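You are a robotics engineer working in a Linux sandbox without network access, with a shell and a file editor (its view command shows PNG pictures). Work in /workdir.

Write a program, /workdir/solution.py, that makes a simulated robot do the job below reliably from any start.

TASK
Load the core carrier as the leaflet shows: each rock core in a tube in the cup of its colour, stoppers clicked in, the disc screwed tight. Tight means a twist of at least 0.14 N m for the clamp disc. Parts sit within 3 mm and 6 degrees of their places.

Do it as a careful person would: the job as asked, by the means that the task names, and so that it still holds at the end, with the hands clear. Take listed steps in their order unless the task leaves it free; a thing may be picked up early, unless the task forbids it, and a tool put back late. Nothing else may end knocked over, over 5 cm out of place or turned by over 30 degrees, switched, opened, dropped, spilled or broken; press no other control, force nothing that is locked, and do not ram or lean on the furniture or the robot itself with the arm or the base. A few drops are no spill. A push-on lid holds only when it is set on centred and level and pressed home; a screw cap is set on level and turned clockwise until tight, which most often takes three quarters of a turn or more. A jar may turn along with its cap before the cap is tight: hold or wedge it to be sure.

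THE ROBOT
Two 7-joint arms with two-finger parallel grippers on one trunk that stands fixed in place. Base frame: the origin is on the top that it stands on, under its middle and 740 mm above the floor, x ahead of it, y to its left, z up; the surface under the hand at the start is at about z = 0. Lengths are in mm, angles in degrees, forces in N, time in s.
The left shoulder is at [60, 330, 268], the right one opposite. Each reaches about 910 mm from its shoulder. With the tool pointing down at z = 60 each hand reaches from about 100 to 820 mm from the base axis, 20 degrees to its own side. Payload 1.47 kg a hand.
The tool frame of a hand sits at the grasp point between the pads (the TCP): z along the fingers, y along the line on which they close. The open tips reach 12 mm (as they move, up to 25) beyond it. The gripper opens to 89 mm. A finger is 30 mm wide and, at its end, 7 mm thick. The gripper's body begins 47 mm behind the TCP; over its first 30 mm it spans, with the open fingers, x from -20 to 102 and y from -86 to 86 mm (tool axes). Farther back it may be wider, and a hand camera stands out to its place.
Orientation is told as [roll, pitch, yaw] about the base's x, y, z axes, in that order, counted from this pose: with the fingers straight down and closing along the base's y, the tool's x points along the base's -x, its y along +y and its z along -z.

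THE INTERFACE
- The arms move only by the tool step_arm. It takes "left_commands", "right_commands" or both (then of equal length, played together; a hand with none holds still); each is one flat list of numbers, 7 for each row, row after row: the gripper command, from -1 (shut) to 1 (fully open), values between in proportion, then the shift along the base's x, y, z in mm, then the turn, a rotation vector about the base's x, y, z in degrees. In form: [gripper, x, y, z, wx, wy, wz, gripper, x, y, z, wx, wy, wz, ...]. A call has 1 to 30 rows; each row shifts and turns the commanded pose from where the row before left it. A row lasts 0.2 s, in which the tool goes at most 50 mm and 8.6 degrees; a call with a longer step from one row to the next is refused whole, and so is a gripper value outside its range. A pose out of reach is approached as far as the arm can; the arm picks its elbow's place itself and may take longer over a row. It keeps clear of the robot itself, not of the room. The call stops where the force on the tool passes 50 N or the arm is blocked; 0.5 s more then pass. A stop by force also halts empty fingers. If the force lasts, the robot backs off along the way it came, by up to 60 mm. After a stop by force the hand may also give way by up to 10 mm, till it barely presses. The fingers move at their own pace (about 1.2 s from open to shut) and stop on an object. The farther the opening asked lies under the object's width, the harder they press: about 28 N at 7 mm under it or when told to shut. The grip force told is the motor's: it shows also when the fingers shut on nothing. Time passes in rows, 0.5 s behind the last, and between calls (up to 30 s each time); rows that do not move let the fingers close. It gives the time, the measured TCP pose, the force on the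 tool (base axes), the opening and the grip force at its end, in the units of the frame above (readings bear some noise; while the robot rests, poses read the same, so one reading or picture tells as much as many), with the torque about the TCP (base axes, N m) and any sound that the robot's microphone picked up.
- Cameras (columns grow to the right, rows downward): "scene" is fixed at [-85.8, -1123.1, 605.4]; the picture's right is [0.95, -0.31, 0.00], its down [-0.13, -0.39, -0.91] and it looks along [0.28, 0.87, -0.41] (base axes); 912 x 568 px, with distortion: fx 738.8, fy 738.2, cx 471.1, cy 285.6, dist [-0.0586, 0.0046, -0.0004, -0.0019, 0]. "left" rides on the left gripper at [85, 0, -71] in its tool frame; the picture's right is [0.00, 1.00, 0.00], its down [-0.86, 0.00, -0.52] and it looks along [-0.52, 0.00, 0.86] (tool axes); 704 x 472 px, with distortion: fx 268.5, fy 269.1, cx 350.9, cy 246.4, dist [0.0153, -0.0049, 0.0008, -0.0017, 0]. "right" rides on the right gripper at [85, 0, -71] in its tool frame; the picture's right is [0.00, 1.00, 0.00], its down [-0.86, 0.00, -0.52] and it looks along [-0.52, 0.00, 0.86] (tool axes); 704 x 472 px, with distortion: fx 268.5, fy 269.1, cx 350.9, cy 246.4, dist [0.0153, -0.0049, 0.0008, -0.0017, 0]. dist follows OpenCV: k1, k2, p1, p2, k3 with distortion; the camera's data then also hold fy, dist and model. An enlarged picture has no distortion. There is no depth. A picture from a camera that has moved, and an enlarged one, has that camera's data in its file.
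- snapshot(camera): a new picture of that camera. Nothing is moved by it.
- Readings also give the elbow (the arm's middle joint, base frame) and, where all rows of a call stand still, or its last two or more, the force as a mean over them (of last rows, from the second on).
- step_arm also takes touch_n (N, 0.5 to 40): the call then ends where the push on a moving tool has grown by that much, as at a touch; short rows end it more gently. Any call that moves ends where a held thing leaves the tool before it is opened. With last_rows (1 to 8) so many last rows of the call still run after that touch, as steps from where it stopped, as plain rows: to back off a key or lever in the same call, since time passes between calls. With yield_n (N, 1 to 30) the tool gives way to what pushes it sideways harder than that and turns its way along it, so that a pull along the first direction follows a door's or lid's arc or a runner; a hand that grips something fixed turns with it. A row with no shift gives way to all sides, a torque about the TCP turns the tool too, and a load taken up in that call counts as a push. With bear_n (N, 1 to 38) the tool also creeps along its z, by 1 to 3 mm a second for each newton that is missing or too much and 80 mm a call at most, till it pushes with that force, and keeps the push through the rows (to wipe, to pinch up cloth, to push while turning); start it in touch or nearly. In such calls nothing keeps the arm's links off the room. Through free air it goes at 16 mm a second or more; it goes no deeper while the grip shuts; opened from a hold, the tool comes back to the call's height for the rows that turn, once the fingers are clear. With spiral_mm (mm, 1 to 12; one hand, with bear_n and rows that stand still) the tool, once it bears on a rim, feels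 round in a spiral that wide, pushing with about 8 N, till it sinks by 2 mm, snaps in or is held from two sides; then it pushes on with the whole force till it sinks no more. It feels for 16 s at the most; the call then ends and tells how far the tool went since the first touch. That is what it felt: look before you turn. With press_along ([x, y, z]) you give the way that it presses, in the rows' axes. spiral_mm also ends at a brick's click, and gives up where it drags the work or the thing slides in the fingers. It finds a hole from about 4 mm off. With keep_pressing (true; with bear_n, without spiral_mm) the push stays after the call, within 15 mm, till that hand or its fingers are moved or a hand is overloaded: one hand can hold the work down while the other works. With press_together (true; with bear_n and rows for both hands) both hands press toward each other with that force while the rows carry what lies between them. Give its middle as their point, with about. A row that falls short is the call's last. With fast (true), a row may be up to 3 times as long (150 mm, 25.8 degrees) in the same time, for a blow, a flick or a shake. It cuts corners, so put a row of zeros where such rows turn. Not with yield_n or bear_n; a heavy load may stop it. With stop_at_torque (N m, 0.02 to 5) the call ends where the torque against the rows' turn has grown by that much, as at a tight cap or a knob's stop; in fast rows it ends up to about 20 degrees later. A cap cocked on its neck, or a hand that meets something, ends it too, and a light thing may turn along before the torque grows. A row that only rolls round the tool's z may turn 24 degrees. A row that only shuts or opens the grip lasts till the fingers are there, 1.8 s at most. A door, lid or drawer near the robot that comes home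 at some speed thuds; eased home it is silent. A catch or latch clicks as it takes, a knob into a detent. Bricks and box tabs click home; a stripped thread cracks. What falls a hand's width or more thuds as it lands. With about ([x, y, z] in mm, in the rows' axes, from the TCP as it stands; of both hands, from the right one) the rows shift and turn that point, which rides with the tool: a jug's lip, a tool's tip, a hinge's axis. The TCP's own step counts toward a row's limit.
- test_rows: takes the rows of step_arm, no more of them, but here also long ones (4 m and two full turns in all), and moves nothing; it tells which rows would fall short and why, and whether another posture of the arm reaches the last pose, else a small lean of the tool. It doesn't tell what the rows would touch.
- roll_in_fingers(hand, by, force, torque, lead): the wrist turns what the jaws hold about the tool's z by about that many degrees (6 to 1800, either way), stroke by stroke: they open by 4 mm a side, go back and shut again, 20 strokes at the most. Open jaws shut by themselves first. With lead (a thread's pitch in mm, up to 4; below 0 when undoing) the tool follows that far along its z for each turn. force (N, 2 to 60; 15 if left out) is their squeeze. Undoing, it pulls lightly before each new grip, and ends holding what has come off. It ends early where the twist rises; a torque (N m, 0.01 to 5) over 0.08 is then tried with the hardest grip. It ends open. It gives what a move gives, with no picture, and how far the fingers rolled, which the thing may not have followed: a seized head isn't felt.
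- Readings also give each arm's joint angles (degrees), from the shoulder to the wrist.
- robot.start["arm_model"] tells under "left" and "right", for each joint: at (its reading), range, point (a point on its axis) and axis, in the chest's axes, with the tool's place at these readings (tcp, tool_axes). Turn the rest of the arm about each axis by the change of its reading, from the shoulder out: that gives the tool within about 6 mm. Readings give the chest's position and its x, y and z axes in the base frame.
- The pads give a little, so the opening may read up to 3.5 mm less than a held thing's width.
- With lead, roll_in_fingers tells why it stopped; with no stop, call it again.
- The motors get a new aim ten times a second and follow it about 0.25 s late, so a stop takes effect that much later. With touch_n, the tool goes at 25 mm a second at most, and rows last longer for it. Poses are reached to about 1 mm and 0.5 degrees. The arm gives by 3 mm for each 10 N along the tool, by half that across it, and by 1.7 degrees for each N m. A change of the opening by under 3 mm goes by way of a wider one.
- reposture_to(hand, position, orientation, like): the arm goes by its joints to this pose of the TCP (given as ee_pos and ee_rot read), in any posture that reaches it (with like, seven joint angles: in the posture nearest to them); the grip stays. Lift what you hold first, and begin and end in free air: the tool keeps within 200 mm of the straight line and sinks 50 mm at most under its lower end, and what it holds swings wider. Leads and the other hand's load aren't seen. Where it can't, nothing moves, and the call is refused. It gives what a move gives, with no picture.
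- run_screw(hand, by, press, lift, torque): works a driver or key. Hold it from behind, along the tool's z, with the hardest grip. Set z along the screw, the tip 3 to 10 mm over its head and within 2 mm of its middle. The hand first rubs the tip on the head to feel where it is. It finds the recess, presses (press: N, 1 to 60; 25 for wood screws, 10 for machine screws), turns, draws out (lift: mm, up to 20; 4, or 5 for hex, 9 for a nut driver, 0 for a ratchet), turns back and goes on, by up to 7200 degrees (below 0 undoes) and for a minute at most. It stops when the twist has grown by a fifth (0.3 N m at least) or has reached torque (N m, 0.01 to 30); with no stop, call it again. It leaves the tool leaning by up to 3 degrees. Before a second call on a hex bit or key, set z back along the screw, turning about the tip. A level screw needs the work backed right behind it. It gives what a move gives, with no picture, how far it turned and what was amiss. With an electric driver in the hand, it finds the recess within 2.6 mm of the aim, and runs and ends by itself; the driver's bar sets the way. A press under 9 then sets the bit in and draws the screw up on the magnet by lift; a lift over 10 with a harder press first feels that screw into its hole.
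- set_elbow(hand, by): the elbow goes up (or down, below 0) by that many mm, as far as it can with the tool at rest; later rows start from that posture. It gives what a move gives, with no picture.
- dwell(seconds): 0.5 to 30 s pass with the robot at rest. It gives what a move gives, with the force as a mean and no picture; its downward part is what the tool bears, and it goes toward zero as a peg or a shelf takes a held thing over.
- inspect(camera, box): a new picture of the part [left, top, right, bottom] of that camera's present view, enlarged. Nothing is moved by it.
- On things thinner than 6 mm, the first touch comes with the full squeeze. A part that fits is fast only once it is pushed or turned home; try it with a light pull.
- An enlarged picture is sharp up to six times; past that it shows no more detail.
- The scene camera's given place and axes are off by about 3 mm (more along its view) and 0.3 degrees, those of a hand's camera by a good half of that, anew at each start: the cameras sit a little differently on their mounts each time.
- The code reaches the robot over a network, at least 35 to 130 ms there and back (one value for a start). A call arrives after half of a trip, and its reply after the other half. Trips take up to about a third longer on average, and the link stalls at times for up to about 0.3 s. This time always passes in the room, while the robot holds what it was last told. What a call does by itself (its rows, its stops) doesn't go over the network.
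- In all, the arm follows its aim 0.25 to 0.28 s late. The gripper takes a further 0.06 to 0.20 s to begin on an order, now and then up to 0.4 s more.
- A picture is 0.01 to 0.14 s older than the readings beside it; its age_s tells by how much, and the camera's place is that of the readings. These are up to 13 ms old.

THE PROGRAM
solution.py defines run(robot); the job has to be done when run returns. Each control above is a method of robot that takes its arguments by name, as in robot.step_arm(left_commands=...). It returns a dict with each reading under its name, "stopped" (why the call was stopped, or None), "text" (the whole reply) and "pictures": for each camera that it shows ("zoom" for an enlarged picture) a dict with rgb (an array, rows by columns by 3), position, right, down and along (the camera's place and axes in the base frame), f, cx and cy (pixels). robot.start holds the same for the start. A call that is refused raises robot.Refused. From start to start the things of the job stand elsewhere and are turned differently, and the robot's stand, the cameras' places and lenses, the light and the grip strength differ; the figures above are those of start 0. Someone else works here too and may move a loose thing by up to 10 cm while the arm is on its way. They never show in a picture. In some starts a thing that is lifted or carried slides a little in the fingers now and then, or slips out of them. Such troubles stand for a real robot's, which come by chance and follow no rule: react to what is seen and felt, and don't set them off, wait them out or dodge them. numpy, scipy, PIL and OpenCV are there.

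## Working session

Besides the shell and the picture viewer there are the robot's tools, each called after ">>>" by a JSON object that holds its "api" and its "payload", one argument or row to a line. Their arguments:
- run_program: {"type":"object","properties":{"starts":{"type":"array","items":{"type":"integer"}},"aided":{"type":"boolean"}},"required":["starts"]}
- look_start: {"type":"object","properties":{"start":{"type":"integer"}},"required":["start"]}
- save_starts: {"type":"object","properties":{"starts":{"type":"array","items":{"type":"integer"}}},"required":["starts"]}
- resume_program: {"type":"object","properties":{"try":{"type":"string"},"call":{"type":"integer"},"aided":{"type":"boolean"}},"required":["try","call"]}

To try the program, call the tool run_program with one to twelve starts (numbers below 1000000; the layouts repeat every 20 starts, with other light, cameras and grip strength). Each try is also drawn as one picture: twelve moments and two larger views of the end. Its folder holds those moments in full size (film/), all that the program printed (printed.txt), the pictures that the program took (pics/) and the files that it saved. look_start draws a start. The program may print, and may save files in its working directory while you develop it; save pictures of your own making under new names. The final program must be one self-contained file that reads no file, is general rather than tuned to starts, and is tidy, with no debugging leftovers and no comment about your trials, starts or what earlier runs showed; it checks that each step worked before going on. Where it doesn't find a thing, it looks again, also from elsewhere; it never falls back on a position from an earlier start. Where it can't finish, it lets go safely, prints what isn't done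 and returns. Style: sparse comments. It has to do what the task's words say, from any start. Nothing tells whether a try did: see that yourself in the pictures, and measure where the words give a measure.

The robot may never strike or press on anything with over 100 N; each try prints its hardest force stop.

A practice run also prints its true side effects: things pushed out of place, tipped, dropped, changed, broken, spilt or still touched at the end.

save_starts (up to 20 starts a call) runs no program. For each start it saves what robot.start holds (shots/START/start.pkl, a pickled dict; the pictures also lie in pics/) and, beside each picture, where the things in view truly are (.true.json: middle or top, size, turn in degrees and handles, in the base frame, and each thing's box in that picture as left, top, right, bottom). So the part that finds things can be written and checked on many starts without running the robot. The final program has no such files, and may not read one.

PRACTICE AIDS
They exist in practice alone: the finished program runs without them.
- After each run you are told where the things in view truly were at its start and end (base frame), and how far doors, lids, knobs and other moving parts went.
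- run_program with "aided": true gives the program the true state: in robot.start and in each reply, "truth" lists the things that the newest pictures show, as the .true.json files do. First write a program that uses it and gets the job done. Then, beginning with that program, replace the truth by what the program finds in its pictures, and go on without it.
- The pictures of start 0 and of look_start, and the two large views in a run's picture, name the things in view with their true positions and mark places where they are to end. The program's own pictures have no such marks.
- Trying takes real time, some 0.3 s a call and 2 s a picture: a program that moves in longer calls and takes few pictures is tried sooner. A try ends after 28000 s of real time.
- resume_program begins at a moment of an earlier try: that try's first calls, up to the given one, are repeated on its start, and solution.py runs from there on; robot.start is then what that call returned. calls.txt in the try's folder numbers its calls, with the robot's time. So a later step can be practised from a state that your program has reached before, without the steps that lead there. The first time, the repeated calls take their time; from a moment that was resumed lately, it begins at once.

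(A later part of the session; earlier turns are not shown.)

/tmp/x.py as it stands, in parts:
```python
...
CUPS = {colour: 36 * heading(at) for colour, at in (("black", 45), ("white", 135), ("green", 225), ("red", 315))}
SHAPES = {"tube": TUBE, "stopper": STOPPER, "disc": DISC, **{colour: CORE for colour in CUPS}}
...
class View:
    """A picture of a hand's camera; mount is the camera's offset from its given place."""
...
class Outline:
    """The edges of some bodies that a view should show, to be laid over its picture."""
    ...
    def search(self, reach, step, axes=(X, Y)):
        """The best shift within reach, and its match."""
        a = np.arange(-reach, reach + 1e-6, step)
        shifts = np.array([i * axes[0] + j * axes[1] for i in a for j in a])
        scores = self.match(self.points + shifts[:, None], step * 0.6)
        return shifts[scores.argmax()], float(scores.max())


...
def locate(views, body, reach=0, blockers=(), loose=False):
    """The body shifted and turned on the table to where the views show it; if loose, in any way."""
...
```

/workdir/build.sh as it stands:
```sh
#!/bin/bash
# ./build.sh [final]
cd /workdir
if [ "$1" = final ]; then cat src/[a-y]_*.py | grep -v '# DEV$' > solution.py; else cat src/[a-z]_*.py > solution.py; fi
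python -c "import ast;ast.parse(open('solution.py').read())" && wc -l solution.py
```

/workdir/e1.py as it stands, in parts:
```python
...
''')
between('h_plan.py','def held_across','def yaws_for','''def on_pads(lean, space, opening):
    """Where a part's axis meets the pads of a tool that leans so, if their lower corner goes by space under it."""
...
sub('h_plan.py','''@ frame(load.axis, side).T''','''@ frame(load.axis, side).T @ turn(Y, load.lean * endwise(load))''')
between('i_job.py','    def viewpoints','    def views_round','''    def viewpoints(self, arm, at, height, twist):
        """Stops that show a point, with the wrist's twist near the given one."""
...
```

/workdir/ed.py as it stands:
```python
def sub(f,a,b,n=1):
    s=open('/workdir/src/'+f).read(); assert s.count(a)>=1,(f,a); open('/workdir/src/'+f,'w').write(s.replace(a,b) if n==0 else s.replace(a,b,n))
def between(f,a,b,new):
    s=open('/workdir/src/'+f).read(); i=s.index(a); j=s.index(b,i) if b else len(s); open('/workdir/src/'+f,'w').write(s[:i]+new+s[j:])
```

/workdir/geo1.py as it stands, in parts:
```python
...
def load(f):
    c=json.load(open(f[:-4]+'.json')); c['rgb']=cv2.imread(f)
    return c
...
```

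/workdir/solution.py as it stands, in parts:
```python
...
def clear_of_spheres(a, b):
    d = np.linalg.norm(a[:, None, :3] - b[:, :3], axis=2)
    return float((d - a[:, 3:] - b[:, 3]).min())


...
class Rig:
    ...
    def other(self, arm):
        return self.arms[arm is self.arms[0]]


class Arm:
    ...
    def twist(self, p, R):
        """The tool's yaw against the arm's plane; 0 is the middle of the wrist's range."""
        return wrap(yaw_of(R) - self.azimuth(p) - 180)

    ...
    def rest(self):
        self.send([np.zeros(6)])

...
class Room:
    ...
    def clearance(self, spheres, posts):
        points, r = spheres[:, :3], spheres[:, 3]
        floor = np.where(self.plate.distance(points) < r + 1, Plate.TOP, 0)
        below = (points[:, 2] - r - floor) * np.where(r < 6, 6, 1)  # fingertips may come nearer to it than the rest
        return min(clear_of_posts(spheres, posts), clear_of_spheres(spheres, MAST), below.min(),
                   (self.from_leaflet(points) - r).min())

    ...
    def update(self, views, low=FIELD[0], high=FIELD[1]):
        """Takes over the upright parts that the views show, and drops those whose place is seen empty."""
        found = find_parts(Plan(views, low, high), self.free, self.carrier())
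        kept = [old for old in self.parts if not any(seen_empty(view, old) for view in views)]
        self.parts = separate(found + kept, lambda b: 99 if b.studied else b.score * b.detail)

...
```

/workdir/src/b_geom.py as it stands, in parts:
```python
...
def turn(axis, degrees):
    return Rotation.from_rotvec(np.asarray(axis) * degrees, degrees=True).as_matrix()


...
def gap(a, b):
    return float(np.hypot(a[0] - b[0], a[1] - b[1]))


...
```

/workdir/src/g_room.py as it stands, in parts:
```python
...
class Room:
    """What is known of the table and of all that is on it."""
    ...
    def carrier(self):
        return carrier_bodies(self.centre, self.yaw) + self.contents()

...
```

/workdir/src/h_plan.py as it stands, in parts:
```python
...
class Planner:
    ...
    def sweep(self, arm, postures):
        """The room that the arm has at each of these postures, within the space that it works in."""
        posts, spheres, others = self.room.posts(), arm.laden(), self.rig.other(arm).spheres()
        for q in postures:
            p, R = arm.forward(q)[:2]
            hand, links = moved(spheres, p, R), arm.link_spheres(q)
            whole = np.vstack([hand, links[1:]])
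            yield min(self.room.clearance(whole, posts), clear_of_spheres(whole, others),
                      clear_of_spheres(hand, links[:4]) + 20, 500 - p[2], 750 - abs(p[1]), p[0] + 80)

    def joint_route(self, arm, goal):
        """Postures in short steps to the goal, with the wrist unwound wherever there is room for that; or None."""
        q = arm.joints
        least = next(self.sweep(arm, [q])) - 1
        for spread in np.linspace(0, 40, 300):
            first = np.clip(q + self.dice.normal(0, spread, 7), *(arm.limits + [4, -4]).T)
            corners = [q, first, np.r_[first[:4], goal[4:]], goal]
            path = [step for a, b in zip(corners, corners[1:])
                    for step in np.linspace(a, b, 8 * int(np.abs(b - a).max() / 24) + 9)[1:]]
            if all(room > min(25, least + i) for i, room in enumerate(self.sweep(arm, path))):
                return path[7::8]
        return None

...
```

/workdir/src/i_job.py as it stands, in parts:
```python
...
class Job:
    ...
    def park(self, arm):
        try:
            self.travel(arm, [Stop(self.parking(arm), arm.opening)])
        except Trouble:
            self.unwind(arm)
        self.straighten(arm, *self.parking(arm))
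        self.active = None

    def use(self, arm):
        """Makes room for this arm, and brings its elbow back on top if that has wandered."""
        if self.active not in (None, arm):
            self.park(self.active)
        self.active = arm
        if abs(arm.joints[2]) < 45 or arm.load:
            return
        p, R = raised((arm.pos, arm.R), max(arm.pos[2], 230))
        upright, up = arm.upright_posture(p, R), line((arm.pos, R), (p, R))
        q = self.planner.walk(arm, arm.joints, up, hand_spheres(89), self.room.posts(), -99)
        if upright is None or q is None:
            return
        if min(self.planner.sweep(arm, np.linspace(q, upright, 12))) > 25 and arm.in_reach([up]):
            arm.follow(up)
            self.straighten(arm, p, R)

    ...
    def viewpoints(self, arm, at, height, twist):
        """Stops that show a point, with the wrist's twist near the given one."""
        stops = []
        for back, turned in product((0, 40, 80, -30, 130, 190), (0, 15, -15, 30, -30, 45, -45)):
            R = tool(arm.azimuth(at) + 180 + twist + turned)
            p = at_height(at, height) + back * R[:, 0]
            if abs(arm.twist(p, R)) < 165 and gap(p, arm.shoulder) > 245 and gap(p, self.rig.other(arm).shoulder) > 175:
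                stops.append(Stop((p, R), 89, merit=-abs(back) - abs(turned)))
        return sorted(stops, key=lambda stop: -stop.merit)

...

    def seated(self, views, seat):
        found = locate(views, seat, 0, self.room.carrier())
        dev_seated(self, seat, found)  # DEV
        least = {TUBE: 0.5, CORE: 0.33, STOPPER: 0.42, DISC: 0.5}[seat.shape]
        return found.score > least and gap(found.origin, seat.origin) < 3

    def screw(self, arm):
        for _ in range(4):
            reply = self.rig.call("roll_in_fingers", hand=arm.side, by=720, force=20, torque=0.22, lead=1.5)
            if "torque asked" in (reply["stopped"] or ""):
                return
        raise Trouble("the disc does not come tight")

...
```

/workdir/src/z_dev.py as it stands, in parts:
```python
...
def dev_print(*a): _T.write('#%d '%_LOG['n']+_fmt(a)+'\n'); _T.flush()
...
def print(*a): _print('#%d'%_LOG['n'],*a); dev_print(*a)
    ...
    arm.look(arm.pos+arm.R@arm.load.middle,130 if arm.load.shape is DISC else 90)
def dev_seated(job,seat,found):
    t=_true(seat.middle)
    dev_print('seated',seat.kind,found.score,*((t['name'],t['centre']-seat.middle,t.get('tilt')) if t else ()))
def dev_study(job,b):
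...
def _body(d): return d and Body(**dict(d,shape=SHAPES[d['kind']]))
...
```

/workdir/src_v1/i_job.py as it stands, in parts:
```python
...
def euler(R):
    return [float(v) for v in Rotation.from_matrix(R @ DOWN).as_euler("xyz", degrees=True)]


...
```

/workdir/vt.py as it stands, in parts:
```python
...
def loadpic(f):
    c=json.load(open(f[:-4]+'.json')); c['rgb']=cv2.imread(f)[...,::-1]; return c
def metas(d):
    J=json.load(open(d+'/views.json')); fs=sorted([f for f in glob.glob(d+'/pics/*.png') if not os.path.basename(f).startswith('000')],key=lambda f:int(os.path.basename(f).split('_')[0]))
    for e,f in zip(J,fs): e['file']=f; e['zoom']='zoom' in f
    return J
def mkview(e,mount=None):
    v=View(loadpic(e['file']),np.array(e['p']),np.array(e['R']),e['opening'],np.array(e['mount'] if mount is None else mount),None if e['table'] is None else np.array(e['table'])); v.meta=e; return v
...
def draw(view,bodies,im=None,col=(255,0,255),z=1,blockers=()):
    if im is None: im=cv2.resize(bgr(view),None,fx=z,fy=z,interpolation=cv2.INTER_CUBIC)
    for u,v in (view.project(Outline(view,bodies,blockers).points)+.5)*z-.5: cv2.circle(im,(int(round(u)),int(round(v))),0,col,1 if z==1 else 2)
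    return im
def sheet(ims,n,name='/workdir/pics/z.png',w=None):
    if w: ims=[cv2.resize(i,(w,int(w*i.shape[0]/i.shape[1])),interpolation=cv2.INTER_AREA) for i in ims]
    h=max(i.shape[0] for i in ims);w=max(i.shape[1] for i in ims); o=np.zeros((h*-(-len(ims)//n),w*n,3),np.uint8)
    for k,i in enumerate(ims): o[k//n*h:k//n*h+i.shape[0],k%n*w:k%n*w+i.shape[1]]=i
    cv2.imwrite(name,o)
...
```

View /workdir/pics/z.png

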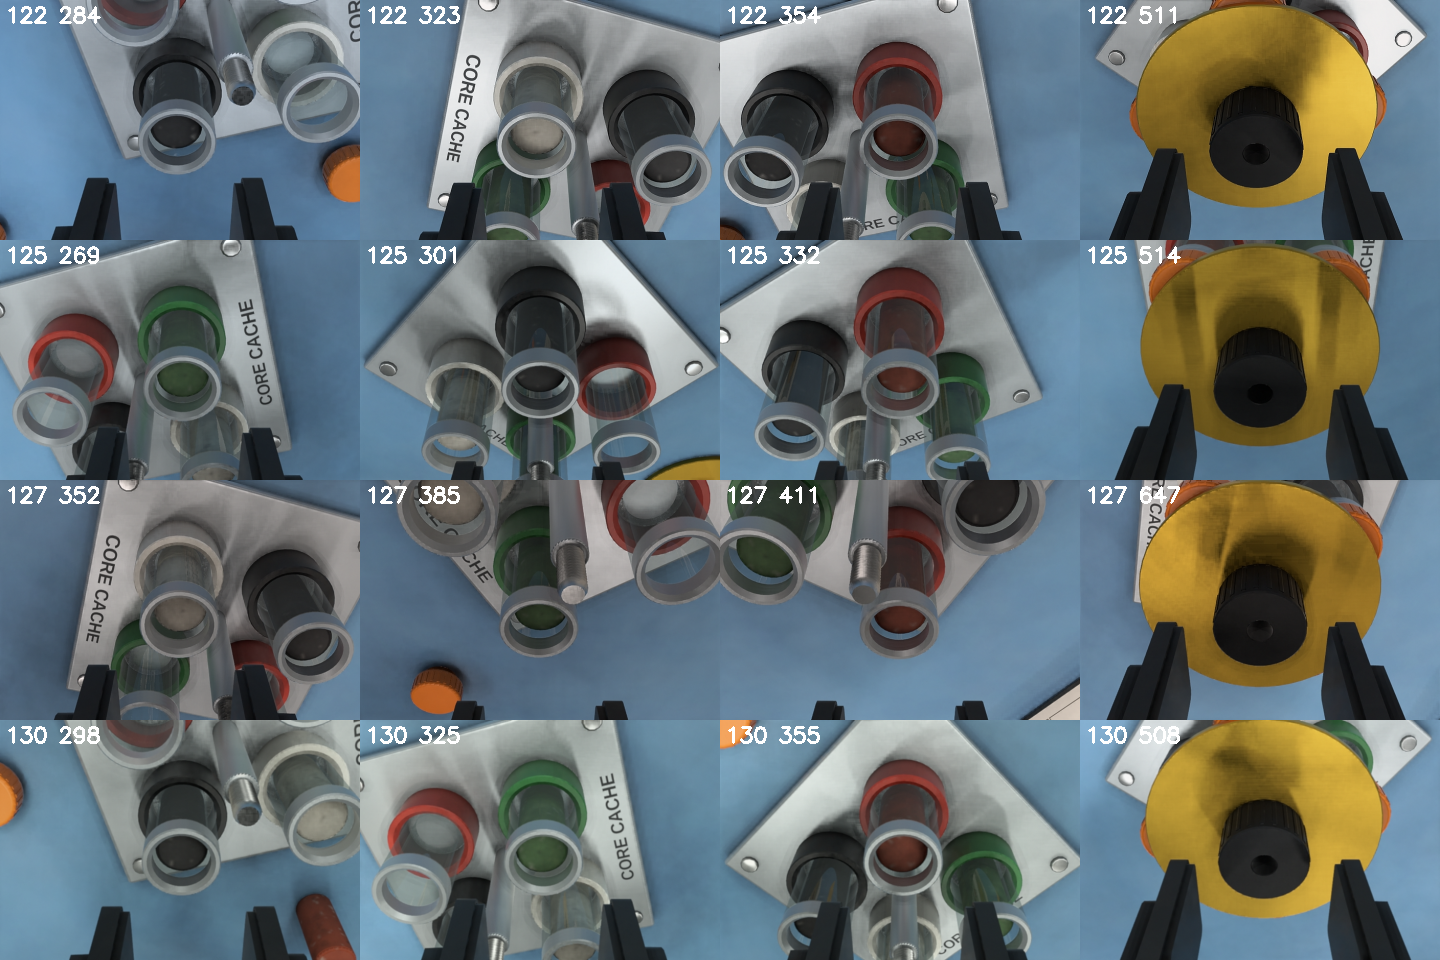

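```bash
cd /workdir; cat runs/050_start123/pics/286_zoom.json; echo; cat vt.py | head -40; cat t20.py | head -30
```

```text
{"position": [205.0, 48.8, 197.3], "right": [0.8667, 0.4989, -0.0016], "down": [0.4263, -0.7388, 0.522], "along": [0.2592, -0.4531, -0.8529], "f": 879.9, "cx": 346.1, "cy": 269.1, "age_s": 0.117}
import json,glob,sys,time,os
exec(compile(''.join(open(f).read() for f in sorted(glob.glob('/workdir/src/[a-y]_*.py'))).replace('dev_call(self, name, arguments, reply)','pass'),'all','exec'))
np.set_printoptions(precision=2,suppress=True,linewidth=160)
KIND={'core tube':'tube','tube stopper':'stopper','clamp disc':'disc','red rock core':'red','green rock core':'green','black rock core':'black','white rock core':'white'}
def dev_print(*a): pass
def loadpic(f):
    c=json.load(open(f[:-4]+'.json')); c['rgb']=cv2.imread(f)[...,::-1]; return c
def metas(d):
    J=json.load(open(d+'/views.json')); fs=sorted([f for f in glob.glob(d+'/pics/*.png') if not os.path.basename(f).startswith('000')],key=lambda f:int(os.path.basename(f).split('_')[0]))
    for e,f in zip(J,fs): e['file']=f; e['zoom']='zoom' in f
    return J
def mkview(e,mount=None):
    v=View(loadpic(e['file']),np.array(e['p']),np.array(e['R']),e['opening'],np.array(e['mount'] if mount is None else mount),None if e['table'] is None else np.array(e['table'])); v.meta=e; return v
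def view_at(d,n): return mkview(min(metas(d),key=lambda e:abs(e['n']-n)))
PAL=np.array([[40,0,40],[200,140,90],[220,220,220],[0,0,0],[0,180,0],[0,0,220],[0,140,255],[0,230,230],[255,0,255]],np.uint8)
def bgr(v): return np.ascontiguousarray(v.rgb[...,::-1].astype(np.uint8))
def draw(view,bodies,im=None,col=(255,0,255),z=1,blockers=()):
    if im is None: im=cv2.resize(bgr(view),None,fx=z,fy=z,interpolation=cv2.INTER_CUBIC)
    for u,v in (view.project(Outline(view,bodies,blockers).points)+.5)*z-.5: cv2.circle(im,(int(round(u)),int(round(v))),0,col,1 if z==1 else 2)
    return im
def sheet(ims,n,name='/workdir/pics/z.png',w=None):
    if w: ims=[cv2.resize(i,(w,int(w*i.shape[0]/i.shape[1])),interpolation=cv2.INTER_AREA) for i in ims]
    h=max(i.shape[0] for i in ims);w=max(i.shape[1] for i in ims); o=np.zeros((h*-(-len(ims)//n),w*n,3),np.uint8)
    for k,i in enumerate(ims): o[k//n*h:k//n*h+i.shape[0],k%n*w:k%n*w+i.shape[1]]=i
    cv2.imwrite(name,o)
def room_at(d,n):
    """Room as the trace had it at call n (carrier, filled, parts from the truth-free log)."""
    import re
    J=metas(d); r=Room([]); V=[mkview(e) for e in J[:8]]
    r.table=find_table(Plan(V,(-90,-660),(660,660)))
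    for l in open(d+'/trace.txt'):
        m=re.match(r'#(\d+) room \[(.*?)\] (\S+) (.*)',l)
        if m:
            r.centre=np.array([float(x) for x in m[2].split()]); r.yaw=float(m[3]); r.leaflet=eval(m[4],{'array':np.array,'np':np}); break
    return r,J
from mock import *
job=mockjob(); r=job.room; r.leaflet=(np.array([510.,-17,0]),0)
for kind,el in (('stopper',32),('stopper',0),('stopper',-90),('stopper',90),('red',0),('tube',0)):
    for d in (16,23,32,45):
        row=''
        for az in range(0,360 if abs(el)!=90 else 1,30):
            b=resting(kind,np.array([510-d,124,0.]),el,az); 
            if (r.from_leaflet(b.skin())<-3).any(): row+=' '; continue
            r.parts=[b]; r.filled=dict.fromkeys(CUPS,{'tube':0,'stopper':2}.get(kind,1))
            row+='+' if any(job.planner.stops(a,l,b,o) for a in job.rig.arms for l,_,o in grips(b)) else '-'
        print(kind,el,d,row)
```

```bash
cd /workdir && cat > t21.py <<'E'
from vt import *
import re,pickle
data=[]
for d in sorted(glob.glob('runs/0[1-4]*_start*')):
    if not os.path.exists(d+'/views.json') or not os.path.exists(d+'/trace.txt'): continue
    T=open(d+'/trace.txt').read()
    m=re.search(r'room \[(.*?)\] (\S+) ',T)
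    if not m or not T.startswith('#1 '): continue
    J=metas(d); centre=np.array([float(x) for x in m[1].split()]); yaw=float(m[2])
    byn={e['n']:e for e in J}
    for n,kind,sc in re.findall(r'#(\d+) seated (\w+) ([\d.]+) ',T):
        e=byn.get(int(n))
        if e is None or 'file' not in e or kind in('stopper','disc') or e['opening']>60: continue
        col=min(CUPS,key=lambda c:gap(centre+turn(Z,yaw)@CUPS[c],np.array(e['p'])+12*np.array(e['R'])[:,2]))
        data.append(dict(e=e,centre=centre,yaw=yaw,kind=kind,col=col,score=float(sc),d=d))
print(len(data),{k:sum(x['kind']==k for x in data) for k in SHAPES},sum(x['kind']=='tube' and x['col']=='white' for x in data))
pickle.dump(data,open('seatdata.pkl','wb'))
E
python t21.py
cat > t22.py <<'E'
from vt import *
import pickle
data=pickle.load(open('seatdata.pkl','rb'))
def pic_view(f,opening=30):
    c=loadpic(f); A=np.array([c[k] for k in('right','down','along')])
    cam=np.array([[0,1,0],[-0.856,0,-0.517],[-0.517,0,0.856]]); R=Rotation.from_matrix(A.T@cam).as_matrix()
    return View(c,np.array(c['position'])-R@[85,0,-71],R,opening)
def room(centre,yaw):
    r=Room([]); r.centre,r.yaw=centre,yaw; r.filled=dict.fromkeys(CUPS,1); return r
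if __name__=='__main__':
    r=room(np.array([275.,-50,0]),0); ims=[]
    for n in (286,296,301,306):
        v=pic_view('runs/050_start123/pics/%d_zoom.png'%n,30 if n==286 else 89)
        off=Outline(v,r.carrier()).search(4,0.4)[0]; v.eye=v.eye-off
        seat=r.seat('white','white'); f=locate([v],seat,0,r.carrier()); print(n,off,f.score,f.origin-seat.origin)
        ims.append(draw(v,[f],blockers=r.carrier()))
    sheet(ims,2)
E
python t22.py
```

```text
271 {'tube': 144, 'stopper': 0, 'disc': 0, 'black': 33, 'white': 32, 'green': 32, 'red': 30} 36
286 [-0.8 -2.  -0. ] 0.3310466465384399 [-0.78  0.88  0.  ]
296 [-0.4  2.   0. ] 0.6504160181665918 [-1.23 -0.43  0.  ]
301 [-2.4 -0.8 -0. ] 0.43462068806188703 [-0.36  1.63  0.  ]
306 [ 1.2 -1.6  0. ] 0.6207071781900875 [-1.48 -0.2   0.  ]
```

View /workdir/pics/z.png

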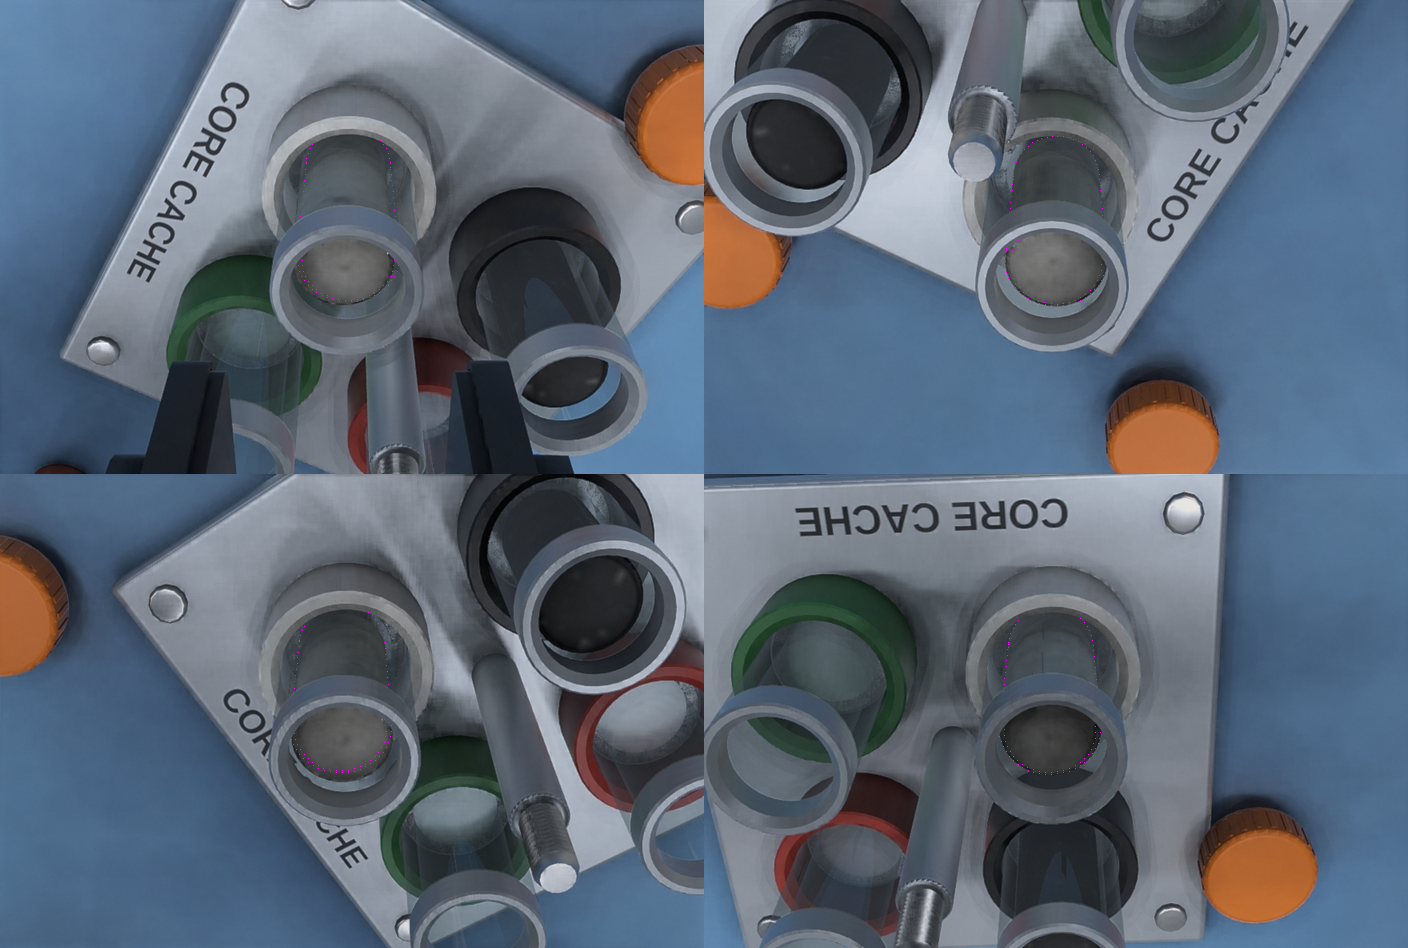

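```bash
cd /workdir && cat > t23.py <<'E'
from t22 import *
res={True:[],False:[]}
for x in data:
    v=mkview(x['e']); r=room(x['centre'],x['yaw']); seat=r.seat(x['col'],x['col'])
    a=locate([v],seat,0,r.carrier()); b=locate([v],seat,1.5,r.carrier())
    res[x['kind']!='tube'].append((x['col'],round(a.score,2),round(gap(a.origin,seat.origin),1),round(b.score,2),round(gap(b.origin,seat.origin),1),x['d'][5:],x['e']['n']))
for k in res:
    for i in (1,3):
        s=sorted(res[k],key=lambda t:t[i]*(1 if k else -1))
        print(k,i); [print('  ',t) for t in s[:9]]
E
python t23.py
```

```text
True 1
   ('white', 0.28, 0.9, 0.49, 1.0, '019_start92', 557)
   ('red', 0.31, 1.1, 0.6, 1.1, '020_start96', 342)
   ('white', 0.35, 0.3, 0.54, 1.1, '020_start93', 342)
   ('white', 0.38, 0.7, 0.59, 1.5, '023_start94', 243)
   ('white', 0.4, 1.2, 0.7, 1.5, '044_start76', 457)
   ('white', 0.42, 0.8, 0.42, 0.8, '019_start90', 395)
   ('white', 0.46, 0.8, 0.46, 0.8, '044_start63', 442)
   ('white', 0.48, 1.0, 0.48, 1.0, '018_start66', 591)
   ('white', 0.49, 1.8, 0.49, 1.9, '020_start95', 299)
True 3
   ('white', 0.42, 0.8, 0.42, 0.8, '019_start90', 395)
   ('white', 0.46, 0.8, 0.46, 0.8, '044_start63', 442)
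   ('white', 0.48, 1.0, 0.48, 1.0, '018_start66', 591)
   ('white', 0.28, 0.9, 0.49, 1.0, '019_start92', 557)
   ('white', 0.49, 1.8, 0.49, 1.9, '020_start95', 299)
   ('white', 0.52, 0.1, 0.52, 0.1, '044_start64', 467)
   ('red', 0.53, 1.4, 0.53, 1.5, '019_start88', 336)
   ('white', 0.35, 0.3, 0.54, 1.1, '020_start93', 342)
   ('white', 0.54, 0.5, 0.54, 0.5, '028_start60', 461)
False 1
   ('green', 0.44, 3.3, 0.36, 3.2, '020_start95', 210)
   ('black', 0.43, 3.4, 0.42, 3.5, '043_start70', 230)
   ('red', 0.42, 1.8, 0.42, 1.9, '043_start79', 232)
   ('red', 0.42, 1.5, 0.42, 1.5, '044_start76', 265)
   ('green', 0.41, 3.7, 0.37, 3.8, '043_start79', 267)
   ('green', 0.4, 2.0, 0.4, 2.0, '044_start66', 508)
   ('white', 0.39, 5.9, 0.39, 5.9, '037_start107', 203)
   ('white', 0.38, 1.7, 0.39, 1.7, '020_start82', 192)
   ('black', 0.38, 4.5, 0.41, 4.8, '044_start64', 195)
False 3
   ('red', 0.24, 1.1, 0.43, 4.4, '019_start87', 201)
   ('black', 0.43, 3.4, 0.42, 3.5, '043_start70', 230)
   ('red', 0.42, 1.8, 0.42, 1.9, '043_start79', 232)
   ('red', 0.42, 1.5, 0.42, 1.5, '044_start76', 265)
   ('white', 0.26, 2.7, 0.41, 3.8, '020_start97', 209)
   ('black', 0.38, 4.5, 0.41, 4.8, '044_start64', 195)
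   ('green', 0.19, 1.8, 0.4, 4.2, '043_start70', 260)
   ('green', 0.4, 2.0, 0.4, 2.0, '044_start66', 508)
   ('white', 0.38, 1.7, 0.39, 1.7, '020_start82', 192)
```

```bash
cd /workdir && sed -i "s/ or kind in('stopper','disc') or e\['opening'\]>60/ or e['opening']>60/" t21.py && python t21.py && cat > t23.py <<'E'
from t22 import *
def sc(v,seat,r,reach=1.5):
    b=locate([v],seat,reach,r.carrier()); return round(b.score*(gap(b.origin,seat.origin)<3),2)
from collections import defaultdict
res=defaultdict(list)
for x in data:
    v=mkview(x['e']); r=room(x['centre'],x['yaw']); k=x['kind']; c=x['col']
    if k=='tube':
        r.filled=dict.fromkeys(CUPS,0); res['tube+'].append(sc(v,r.seat('tube',c),r))
        r.filled[c]=1; res['core-'].append(sc(v,r.seat(c,c),r))
    elif k=='stopper':
        r.filled=dict.fromkeys(CUPS,2); res['stopper+'].append(sc(v,r.seat('stopper',c),r))
        res['disc-'].append(sc(v,r.seat('disc'),r))
    elif k=='disc':
        r.filled=dict.fromkeys(CUPS,3); res['disc+'].append(sc(v,r.seat('disc'),r))
    else:
        res['core+'].append(sc(v,r.seat(c,c),r)); r.filled[c]=2; res['stopper-'].append(sc(v,r.seat('stopper',c),r))
seen=set()
for x in data:
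    if x['d'] in seen: continue
    seen.add(x['d']); J=[e for e in metas(x['d']) if 'file' in e]; r=room(x['centre'],x['yaw']); r.filled=dict.fromkeys(CUPS,0)
    for e in [e for e in J if e['zoom']][:3]:
        res['tube-'].append(sc(mkview(e,x['e']['mount']),r.seat('tube','white'),r))
    for i,e in enumerate(J):
        if 'search' in e:
            s=e['search']; r.filled=dict(s['filled']); V=[mkview(f) for f in J[i-s['k']+1:i+1]]
            for c,n in r.filled.items():
                if n in(1,2):
                    r.filled[c]=1; t=[sc(v,r.seat(c,c),r) for v in V]; r.filled[c]=n
                    res['far core'+'-+'[n-1]].append(round(float(np.mean(t)),2)); res['far core median'+'-+'[n-1]].append(float(np.median(t)))
for k in sorted(res): print(k,len(res[k]),np.array(sorted(res[k],reverse=k[-1]=='-')[:12]))
r=room(np.array([275.,-50,0]),0)
for n in (286,296,301,306,565,573,579):
    v=pic_view('runs/050_start123/pics/%d_zoom.png'%n,30 if n==286 else 89)
    off=Outline(v,r.carrier()).search(4,0.4)[0]; v.eye=v.eye-off
    print(n,sc(v,r.seat('white','white'),r),sc(v,r.seat('red','red'),r),sc(v,r.seat('green','green'),r))
E
python t23.py
```

```text
412 {'tube': 144, 'stopper': 115, 'disc': 26, 'black': 33, 'white': 32, 'green': 32, 'red': 30} 36
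core+ 127 [0.42 0.46 0.48 0.49 0.49 0.52 0.53 0.54 0.54 0.55 0.55 0.55]
core- 144 [0.42 0.42 0.4  0.39 0.37 0.35 0.34 0.34 0.32 0.32 0.32 0.31]
disc+ 26 [0.64 0.68 0.69 0.7  0.71 0.72 0.72 0.72 0.73 0.74 0.74 0.74]
disc- 115 [0.15 0.14 0.13 0.12 0.12 0.11 0.11 0.1  0.1  0.1  0.09 0.09]
far core median+ 13 [0.43 0.5  0.53 0.63 0.64 0.65 0.65 0.66 0.69 0.71 0.73 0.73]
far core median- 11 [0.33 0.31 0.29 0.27 0.27 0.25 0.2  0.   0.   0.   0.  ]
far core+ 13 [0.45 0.52 0.54 0.55 0.65 0.66 0.66 0.67 0.68 0.7  0.71 0.71]
far core- 11 [0.3  0.26 0.22 0.22 0.21 0.21 0.2  0.12 0.11 0.1  0.08]
stopper+ 115 [0.55 0.56 0.56 0.57 0.57 0.57 0.58 0.59 0.59 0.59 0.59 0.59]
stopper- 127 [0.27 0.26 0.26 0.25 0.24 0.21 0.18 0.18 0.18 0.17 0.16 0.15]
tube+ 144 [0.65 0.67 0.67 0.67 0.68 0.68 0.69 0.7  0.71 0.71 0.71 0.72]
tube- 111 [0.3  0.19 0.15 0.14 0.13 0.13 0.12 0.12 0.12 0.12 0.11 0.11]
286 0.5 0.0 0.0
296 0.65 0.0 0.44
301 0.56 0.18 0.19
306 0.63 0.47 0.18
565 0.46 0.0 0.19
573 0.58 0.38 0.35
579 0.63 0.24 0.26
```

>>> {"api": "save_starts", "payload": {
  "starts": [123]
}}

```text
shots/123: start.pkl, pics/000_scene.true.json, pics/000_right.true.json, pics/000_left.true.json
```

```bash
cd /workdir && python - <<'E'
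from ed import *
between('i_job.py','    def seated(self, views, seat):','    def screw(self','''    def seated(self, views, seat):
        """Whether most of these views show a part at this seat."""
        found = [locate([view], seat, 1.5, self.room.carrier()) for view in views]
        scores = [body.score * (gap(body.origin, seat.origin) < 3) for body in found]
        dev_seated(self, seat, scores)  # DEV
        return bool(views) and np.median(scores) > (0.44 if len(views) == 1 else 0.39)

''')
sub('z_dev.py',"def dev_seated(job,seat,found):","def dev_seated(job,seat,scores):")
sub('z_dev.py',"dev_print('seated',seat.kind,found.score,","dev_print('seated',seat.kind,*scores,")
E
./build.sh && cat >> solution.py <<'E'
def run(robot):
    import pickle
    S=pickle.load(open('/workdir/runs/044_start63/states.pkl','rb')); s=S[677]
    st=pickle.load(open('/workdir/shots/123/start.pkl','rb'))
    class P:
        start=st
        def __getattr__(self,k): return getattr(robot,k)
    job=Job(P()); job.room.__dict__.update(s['room'],arms=job.rig.arms,parts=[_body(b) for b in s['room']['parts'] if b['kind'] in('stopper','disc')])
    L=job.rig.arms[0]; L.rest(); job.active=L
    print(L.pos,euler(L.R),L.joints,job.rig.arms[1].pos,job.rig.arms[1].joints)
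    old=job.rig.call
    def call(name,**k):
        if name=='reposture_to': print('REPOST',np.round(k['position']),np.round(k['orientation']),np.round(k['like']))
        return old(name,**k)
    job.rig.call=call
    for i in range(3):
        try: job.park(L); print('parked'); break
        except Trouble as t: print(t, L.pos,L.joints)
E
```

```text
2070 solution.py
```

>>> {"api": "resume_program", "payload": {
  "try": "050_start123",
  "call": 319
}}

```text
start 123: the program ran to its end; ended at 395 s after 7 calls; force stops 0; side effects: none; picture: runs/052_start123/film.png
truly, at the start (base frame, mm): core tube middle [230.0, 244.0, 29.0], turned 25.0 degrees; red rock core middle [229.0, -164.0, 22.0], turned -35.0 degrees; core tube middle [143.0, 175.0, 29.0], turned -65.0 degrees; black rock core middle [426.0, -235.0, 22.0], turned 87.0 degrees; core tube middle [43.0, -121.0, 29.0], turned 64.0 degrees; white rock core middle [358.0, -32.0, 22.0], turned 125.0 degrees; core tube middle [365.0, 31.0, 29.0], turned -53.0 degrees; green rock core middle [265.0, -213.0, 22.0], turned -127.0 degrees; tube stopper middle [286.0, 173.0, 10.0], turned -55.0 degrees; tube stopper middle [190.0, 26.0, 10.0], turned 40.0 degrees; tube stopper middle [309.0, 26.0, 10.0], turned 154.0 degrees; tube stopper middle [451.0, 238.0, 10.0], turned 176.0 degrees; clamp disc middle [236.0, -321.0, 12.0], turned 106.0 degrees; core carrier leaflet middle [564.0, -50.0, 133.0], turned -90.0 degrees
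truly, at the end (base frame, mm): core tube middle [249.0, -25.0, 35.0], turned -125.0 degrees; red rock core middle [229.0, -164.0, 22.0], turned -35.0 degrees; core tube middle [300.0, -76.0, 35.0], turned 99.0 degrees; black rock core middle [300.0, -25.0, 32.0], turned 82.0 degrees; core tube middle [301.0, -25.0, 35.0], turned 60.0 degrees; white rock core middle [248.0, -25.0, 32.0], turned -161.0 degrees; core tube middle [250.0, -76.0, 35.0], turned -38.0 degrees; green rock core middle [265.0, -213.0, 22.0], turned -127.0 degrees; tube stopper middle [286.0, 173.0, 10.0], turned -55.0 degrees; tube stopper middle [190.0, 26.0, 10.0], turned 40.0 degrees; tube stopper middle [309.0, 26.0, 10.0], turned 154.0 degrees; tube stopper middle [451.0, 238.0, 10.0], turned 176.0 degrees; clamp disc middle [236.0, -321.0, 12.0], turned 106.0 degrees
#1 [-188.8 -234.4  118.6] [0.09999999999999697, 0.0, -38.3] [ 84.4  41.4  39.7  86.1 -28.4  62.9 -88.1] [ 293.1 -563.1  300. ] [ -44.9  -29.3    0.   132.4   -0.1   76.9 -160. ]
#2 REPOST [  -7. -256.  141.] [  6.   1. -25.] [ 67.  39.  40.  85. -26.  71. -93.]
#2 reposture_to was refused: it found no way there; nothing moved [-187.4 -234.1  199.7] [ 84.   36.8  42.3  79.7 -25.   73.1 -90.5]
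#3 REPOST [ -35. -282.  151.] [  3.  -2. -24.] [ 76.  40.  34.  79. -25.  70. -91.]
#3 reposture_to was refused: it found no way there; nothing moved [-187.  -235.4  199.6] [ 84.1  37.1  42.2  79.2 -25.1  73.3 -90.5]
#4 REPOST [ -35. -290.  151.] [  1.  -5. -29.] [ 72.  41.  40.  82. -32.  68. -92.]
#4 reposture_to was refused: it found no way there; nothing moved [-188.1 -235.6  199.4] [ 84.3  37.2  42.2  79.  -25.1  73.3 -90.5]
```

```bash
cd /workdir && sed -n '/^def run(robot):$/,$p' solution.py | awk '/^def run/{n++} n==2' > /tmp/run123.py; python - <<'E'
from ed import *
sub('h_plan.py','''        """The room that the arm has at each of these postures, within the space that it works in."""''','''        """At each of these postures, the arm's margins to the room, the other arm, itself and its working space."""''')
sub('h_plan.py','''            yield min(self.room.clearance(whole, posts), clear_of_spheres(whole, others),
                      clear_of_spheres(hand, links[:4]) + 20, 500 - p[2], 750 - abs(p[1]), p[0] + 80)''','''            yield np.array([self.room.clearance(whole, posts), clear_of_spheres(whole, others),
                            clear_of_spheres(hand, links[:4]) + 20, 500 - p[2], 750 - abs(p[1]), p[0] + 80])''')
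sub('h_plan.py','''            if all(room > min(25, least + i) for i, room in enumerate(self.sweep(arm, path))):''','''            if all((margins > np.minimum(25, least + i)).all() for i, margins in enumerate(self.sweep(arm, path))):''')
sub('i_job.py','if min(self.planner.sweep(arm, np.linspace(q, upright, 12))) > 25 and','if np.min([*self.planner.sweep(arm, np.linspace(q, upright, 12))]) > 25 and')
sub('i_job.py','''        stops = []
        for back, turned in''','''        stops, other = [], self.rig.other(arm).shoulder
        for back, turned in''')
sub('i_job.py','''            if abs(arm.twist(p, R)) < 165 and gap(p, arm.shoulder) > 245 and gap(p, self.rig.other(arm).shoulder) > 175:
''','''            round_mast = p[0] < 70 and arm.sign * p[1] < 100
            if abs(arm.twist(p, R)) < 165 and gap(p, arm.shoulder) > 245 and gap(p, other) > 175 and not round_mast:
''')
E
./build.sh && cat /tmp/run123.py >> solution.py && tail -3 solution.py
```

```text
2071 solution.py
    for i in range(3):
        try: job.park(L); print('parked'); break
        except Trouble as t: print(t, L.pos,L.joints)
```

>>> {"api": "resume_program", "payload": {
  "try": "050_start123",
  "call": 319
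}}

```text
start 123: the program ran to its end; ended at 396 s after 4 calls; force stops 0; side effects: none; picture: runs/053_start123/film.png
truly, at the start (base frame, mm): core tube middle [230.0, 244.0, 29.0], turned 25.0 degrees; red rock core middle [229.0, -164.0, 22.0], turned -35.0 degrees; core tube middle [143.0, 175.0, 29.0], turned -65.0 degrees; black rock core middle [426.0, -235.0, 22.0], turned 87.0 degrees; core tube middle [43.0, -121.0, 29.0], turned 64.0 degrees; white rock core middle [358.0, -32.0, 22.0], turned 125.0 degrees; core tube middle [365.0, 31.0, 29.0], turned -53.0 degrees; green rock core middle [265.0, -213.0, 22.0], turned -127.0 degrees; tube stopper middle [286.0, 173.0, 10.0], turned -55.0 degrees; tube stopper middle [190.0, 26.0, 10.0], turned 40.0 degrees; tube stopper middle [309.0, 26.0, 10.0], turned 154.0 degrees; tube stopper middle [451.0, 238.0, 10.0], turned 176.0 degrees; clamp disc middle [236.0, -321.0, 12.0], turned 106.0 degrees; core carrier leaflet middle [564.0, -50.0, 133.0], turned -90.0 degrees
truly, at the end (base frame, mm): core tube middle [249.0, -25.0, 35.0], turned -125.0 degrees; red rock core middle [229.0, -164.0, 22.0], turned -35.0 degrees; core tube middle [300.0, -76.0, 35.0], turned 99.0 degrees; black rock core middle [300.0, -25.0, 32.0], turned 82.0 degrees; core tube middle [301.0, -25.0, 35.0], turned 60.0 degrees; white rock core middle [248.0, -25.0, 32.0], turned -161.0 degrees; core tube middle [250.0, -76.0, 35.0], turned -38.0 degrees; green rock core middle [265.0, -213.0, 22.0], turned -127.0 degrees; tube stopper middle [286.0, 173.0, 10.0], turned -55.0 degrees; tube stopper middle [190.0, 26.0, 10.0], turned 40.0 degrees; tube stopper middle [309.0, 26.0, 10.0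], turned 154.0 degrees; tube stopper middle [451.0, 238.0, 10.0], turned 176.0 degrees; clamp disc middle [236.0, -321.0, 12.0], turned 106.0 degrees
#1 [-188.8 -234.6  118.6] [0.09999999999999697, 0.0, -38.3] [ 84.4  41.4  39.7  86.1 -28.4  62.9 -88.1] [ 293.3 -563.   300. ] [ -44.9  -29.3    0.   132.4   -0.1   76.9 -160. ]
#2 the left hand is hemmed in [-186.3 -235.3  199.8] [ 84.   36.9  42.3  79.5 -25.   73.1 -90.6]
#3 the left hand is hemmed in [-186.7 -235.3  199.7] [ 84.1  37.   42.2  79.4 -25.   73.2 -90.5]
#4 the left hand is hemmed in [-187.7 -235.4  198.2] [ 84.2  37.2  42.2  79.2 -25.1  73.2 -90.4]
```

```bash
cd /workdir && cat mock.py | head -50; cat t18.py; grep -h -B3 -A3 "hemmed" runs/043_start67/trace.txt | cut -c1-200 | head -24; grep -l "repost.*" runs/04[34]*/trace.txt | wc -l
```

```text
from vt import *
import pickle
def dev_call(*a): pass
class Mock:
    class Refused(Exception): pass
    def __init__(s,n): s.start=pickle.load(open(f'/workdir/shots/{n}/start.pkl','rb'))
    def test_rows(s,**k): return {'text':''}
def mockjob(n=0,centre=(325,-50,0)):
    job=Job(Mock(n)); r=job.room; r.centre=np.array(centre,float); r.table=ConvexHull([[-80,-600],[640,-600],[640,600],[-80,600]]).equations; r.leaflet=(np.array([525.,-50,0]),0)
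    st=job.rig.state=dict(job.rig.state)
    for a in job.rig.arms:
        p,R=job.parking(a); st[a.side+'_ee_pos']=p; st[a.side+'_ee_rot']=euler(R); st[a.side+'_joint angles']=a.upright_posture(p,R)
    job.use=lambda arm:None
    return job
if __name__=='__main__':
    job=mockjob(); r=job.room
    for kind,el,az,p in [('tube',90,0,(300,150)),('tube',0,30,(300,150)),('tube',-90,0,(300,150)),('red',0,0,(325,24)),('tube',0,0,(325,27)),('stopper',0,0,(325,28)),('stopper',32,40,(300,150)),('stopper',-90,0,(300,150)),('disc',90,0,(300,-250)),('disc',70,0,(300,-250)),('red',0,90,(251,-50)),('red',0,0,(325,4.5)),('tube',0,0,(325,9)),('stopper',90,0,(325,-3)),('stopper',90,0,(325,4)),('stopper',0,0,(325,3)),('stopper',0,90,(325,3)),('red',90,0,(325,-5)),('red',0,90,(512,-50)),('red',0,90,(66,0))]:
        b=resting(kind,np.array([*p,0.]),el,az)
        if r.plate.distance(b.middle)<0: b=b.placed(np.array([0,0,6]))
        r.parts=[b]; r.filled=dict.fromkeys(CUPS,{'tube':0,'stopper':2,'disc':3}.get(kind,1)); t=time.time()
        c=job.choose([b],True)
        print(kind,el,az,p,round(time.time()-t,1),c and (c[0].side,c[1].origin,c[1].axis,'lean',round(np.degrees(np.arccos(-c[2].pose[1][2,2]))),c[2].opening,len(job.deliveries(c[0],c[1])),can_rest(b,[*r.carrier(),r.plate])))

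    r.filled={'black':2,'white':1,'green':1,'red':1}; ax=unit(np.array([.28,-.08,.96])); b=Body(CORE,np.array([329,-35,45.])-22*ax,ax,'white',studied=True); r.parts=[b]
    print(job.choose([b],True)); c=job.make_way([b]); print(c[0].side,c[1],c[2].pose[0],r.filled,r.missing('black'),r.missing('tube'),job.due(),len(r.strays()))
from mock import *
job=mockjob(118,(275,0,0)); r=job.room; a=job.rig.arms[0]; r.leaflet=(np.array([447.5,37,0]),-3)
r.parts=[resting(k,np.array([x,y,0.])) for k,x,y in [('tube',310,200),('red',28,-91),('black',71,-222),('white',167,49),('green',173,-30),('stopper',32,114),('stopper',244,118),('stopper',287,-98),('stopper',276,-177),('disc',267,-279)]]
for q in ([12.7,38.1,39.1,102.7,153.5,-94.7,-175.2],[-88,-29,149,140,31,-30,6],[43,-24,-37,176,-17,59,12],[-27,-35,114,133,50,44,-30],[26,50,37,100,87,100,-20]):
    q=np.array(q,float); p,R=a.forward(q)[:2]; st=job.rig.state; st['left_ee_pos']=p; st['left_ee_rot']=euler(R); st['left_joint angles']=q; st['left_opening']=38
    print(p,next(job.planner.sweep(a,[q])))
    for _ in range(3):
        t=time.time(); P=job.planner.joint_route(a,a.upright_posture(*job.parking(a))); print(round(time.time()-t,1),P and (len(P),np.round(list(job.planner.sweep(a,P))),round(max(a.forward(x)[0][2] for x in P))))
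#294   test right 19 (row 4: the arm would meet the other arm; short by 47.0 mm and 2.0 degrees; another postur
#295   test right 19 (row 4: the arm would meet the other arm; short by 47.0 mm and 2.0 degrees; another postur
#296     . step_a r 3  389.40 [246.9 361.9 122.5] [  0.1   0.  -27.6] F [ 0.   0.5 -1.1] 88.9 [ 68  73  39  23 -37  89 -71]  
#296 Trying again: the right hand is hemmed in
#296 STATE saved
#297   test right 19 (row 4: the arm would meet the other arm; short by 47.0 mm and 2.0 degrees; another postur
#298   test right 19 (row 4: the arm would meet the other arm; short by 47.0 mm and 2.0 degrees; another postur
#299     . step_a r 3  396.10 [246.9 360.7 128.8] [  0.1   0.  -28. ] F [0.1 0.7 0.4] 88.3 [ 68  69  28  27 -27  86 -71]  
#299 Trying again: the right hand is hemmed in
#299 STATE saved
#300   test right 19 (row 4: the arm would meet the other arm; short by 55.0 mm and 2.0 degrees; another postur
#301   test right 19 (row 4: the arm would meet the other arm; short by 55.0 mm and 2.0 degrees; another postur
#302   test right 19 (row 4: the arm would meet the other arm; short by 55.0 mm and 2.0 degrees; another postur
#303     . step_a r 3  402.60 [247.5 359.  142.5] [  0.2   0.  -28. ] F [-1.  -0.6  0.5] 88.8 [ 71  68  14  26 -13  86 -74]  
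#303 Trying again: the right hand is hemmed in
#304   test right 19 (row 3: the arm would meet the other arm; short by 9.0 mm and 0.0 degrees; another posture
#305   test right 19 (row 3: the arm would meet the other arm; short by 9.0 mm and 0.0 degrees; another posture
#306   test right 19 (row 3: the arm would meet the other arm; short by 9.0 mm and 0.0 degrees; another posture
#307     . step_a r 2  407.50 [247.6 357.3 152.5] [  0.3  -0.1 -28.1] F [ 0.2 -0.2  0. ] 88.4 [ 72  66   9  27  -9  87 -75]  
#307 Trying again: the right hand is hemmed in
#308   test right 5 (row 2: the arm is stretched; short by 9.0 mm and 0.0 degrees; no clear posture reaches th
#309   test right 5 (row 2: the arm is stretched; short by 9.0 mm and 0.0 degrees; no clear posture reaches th
#310   test right 5 (row 3: the arm is stretched; short by 6.0 mm and 0.0 degrees; no clear posture reaches th
--
12
```

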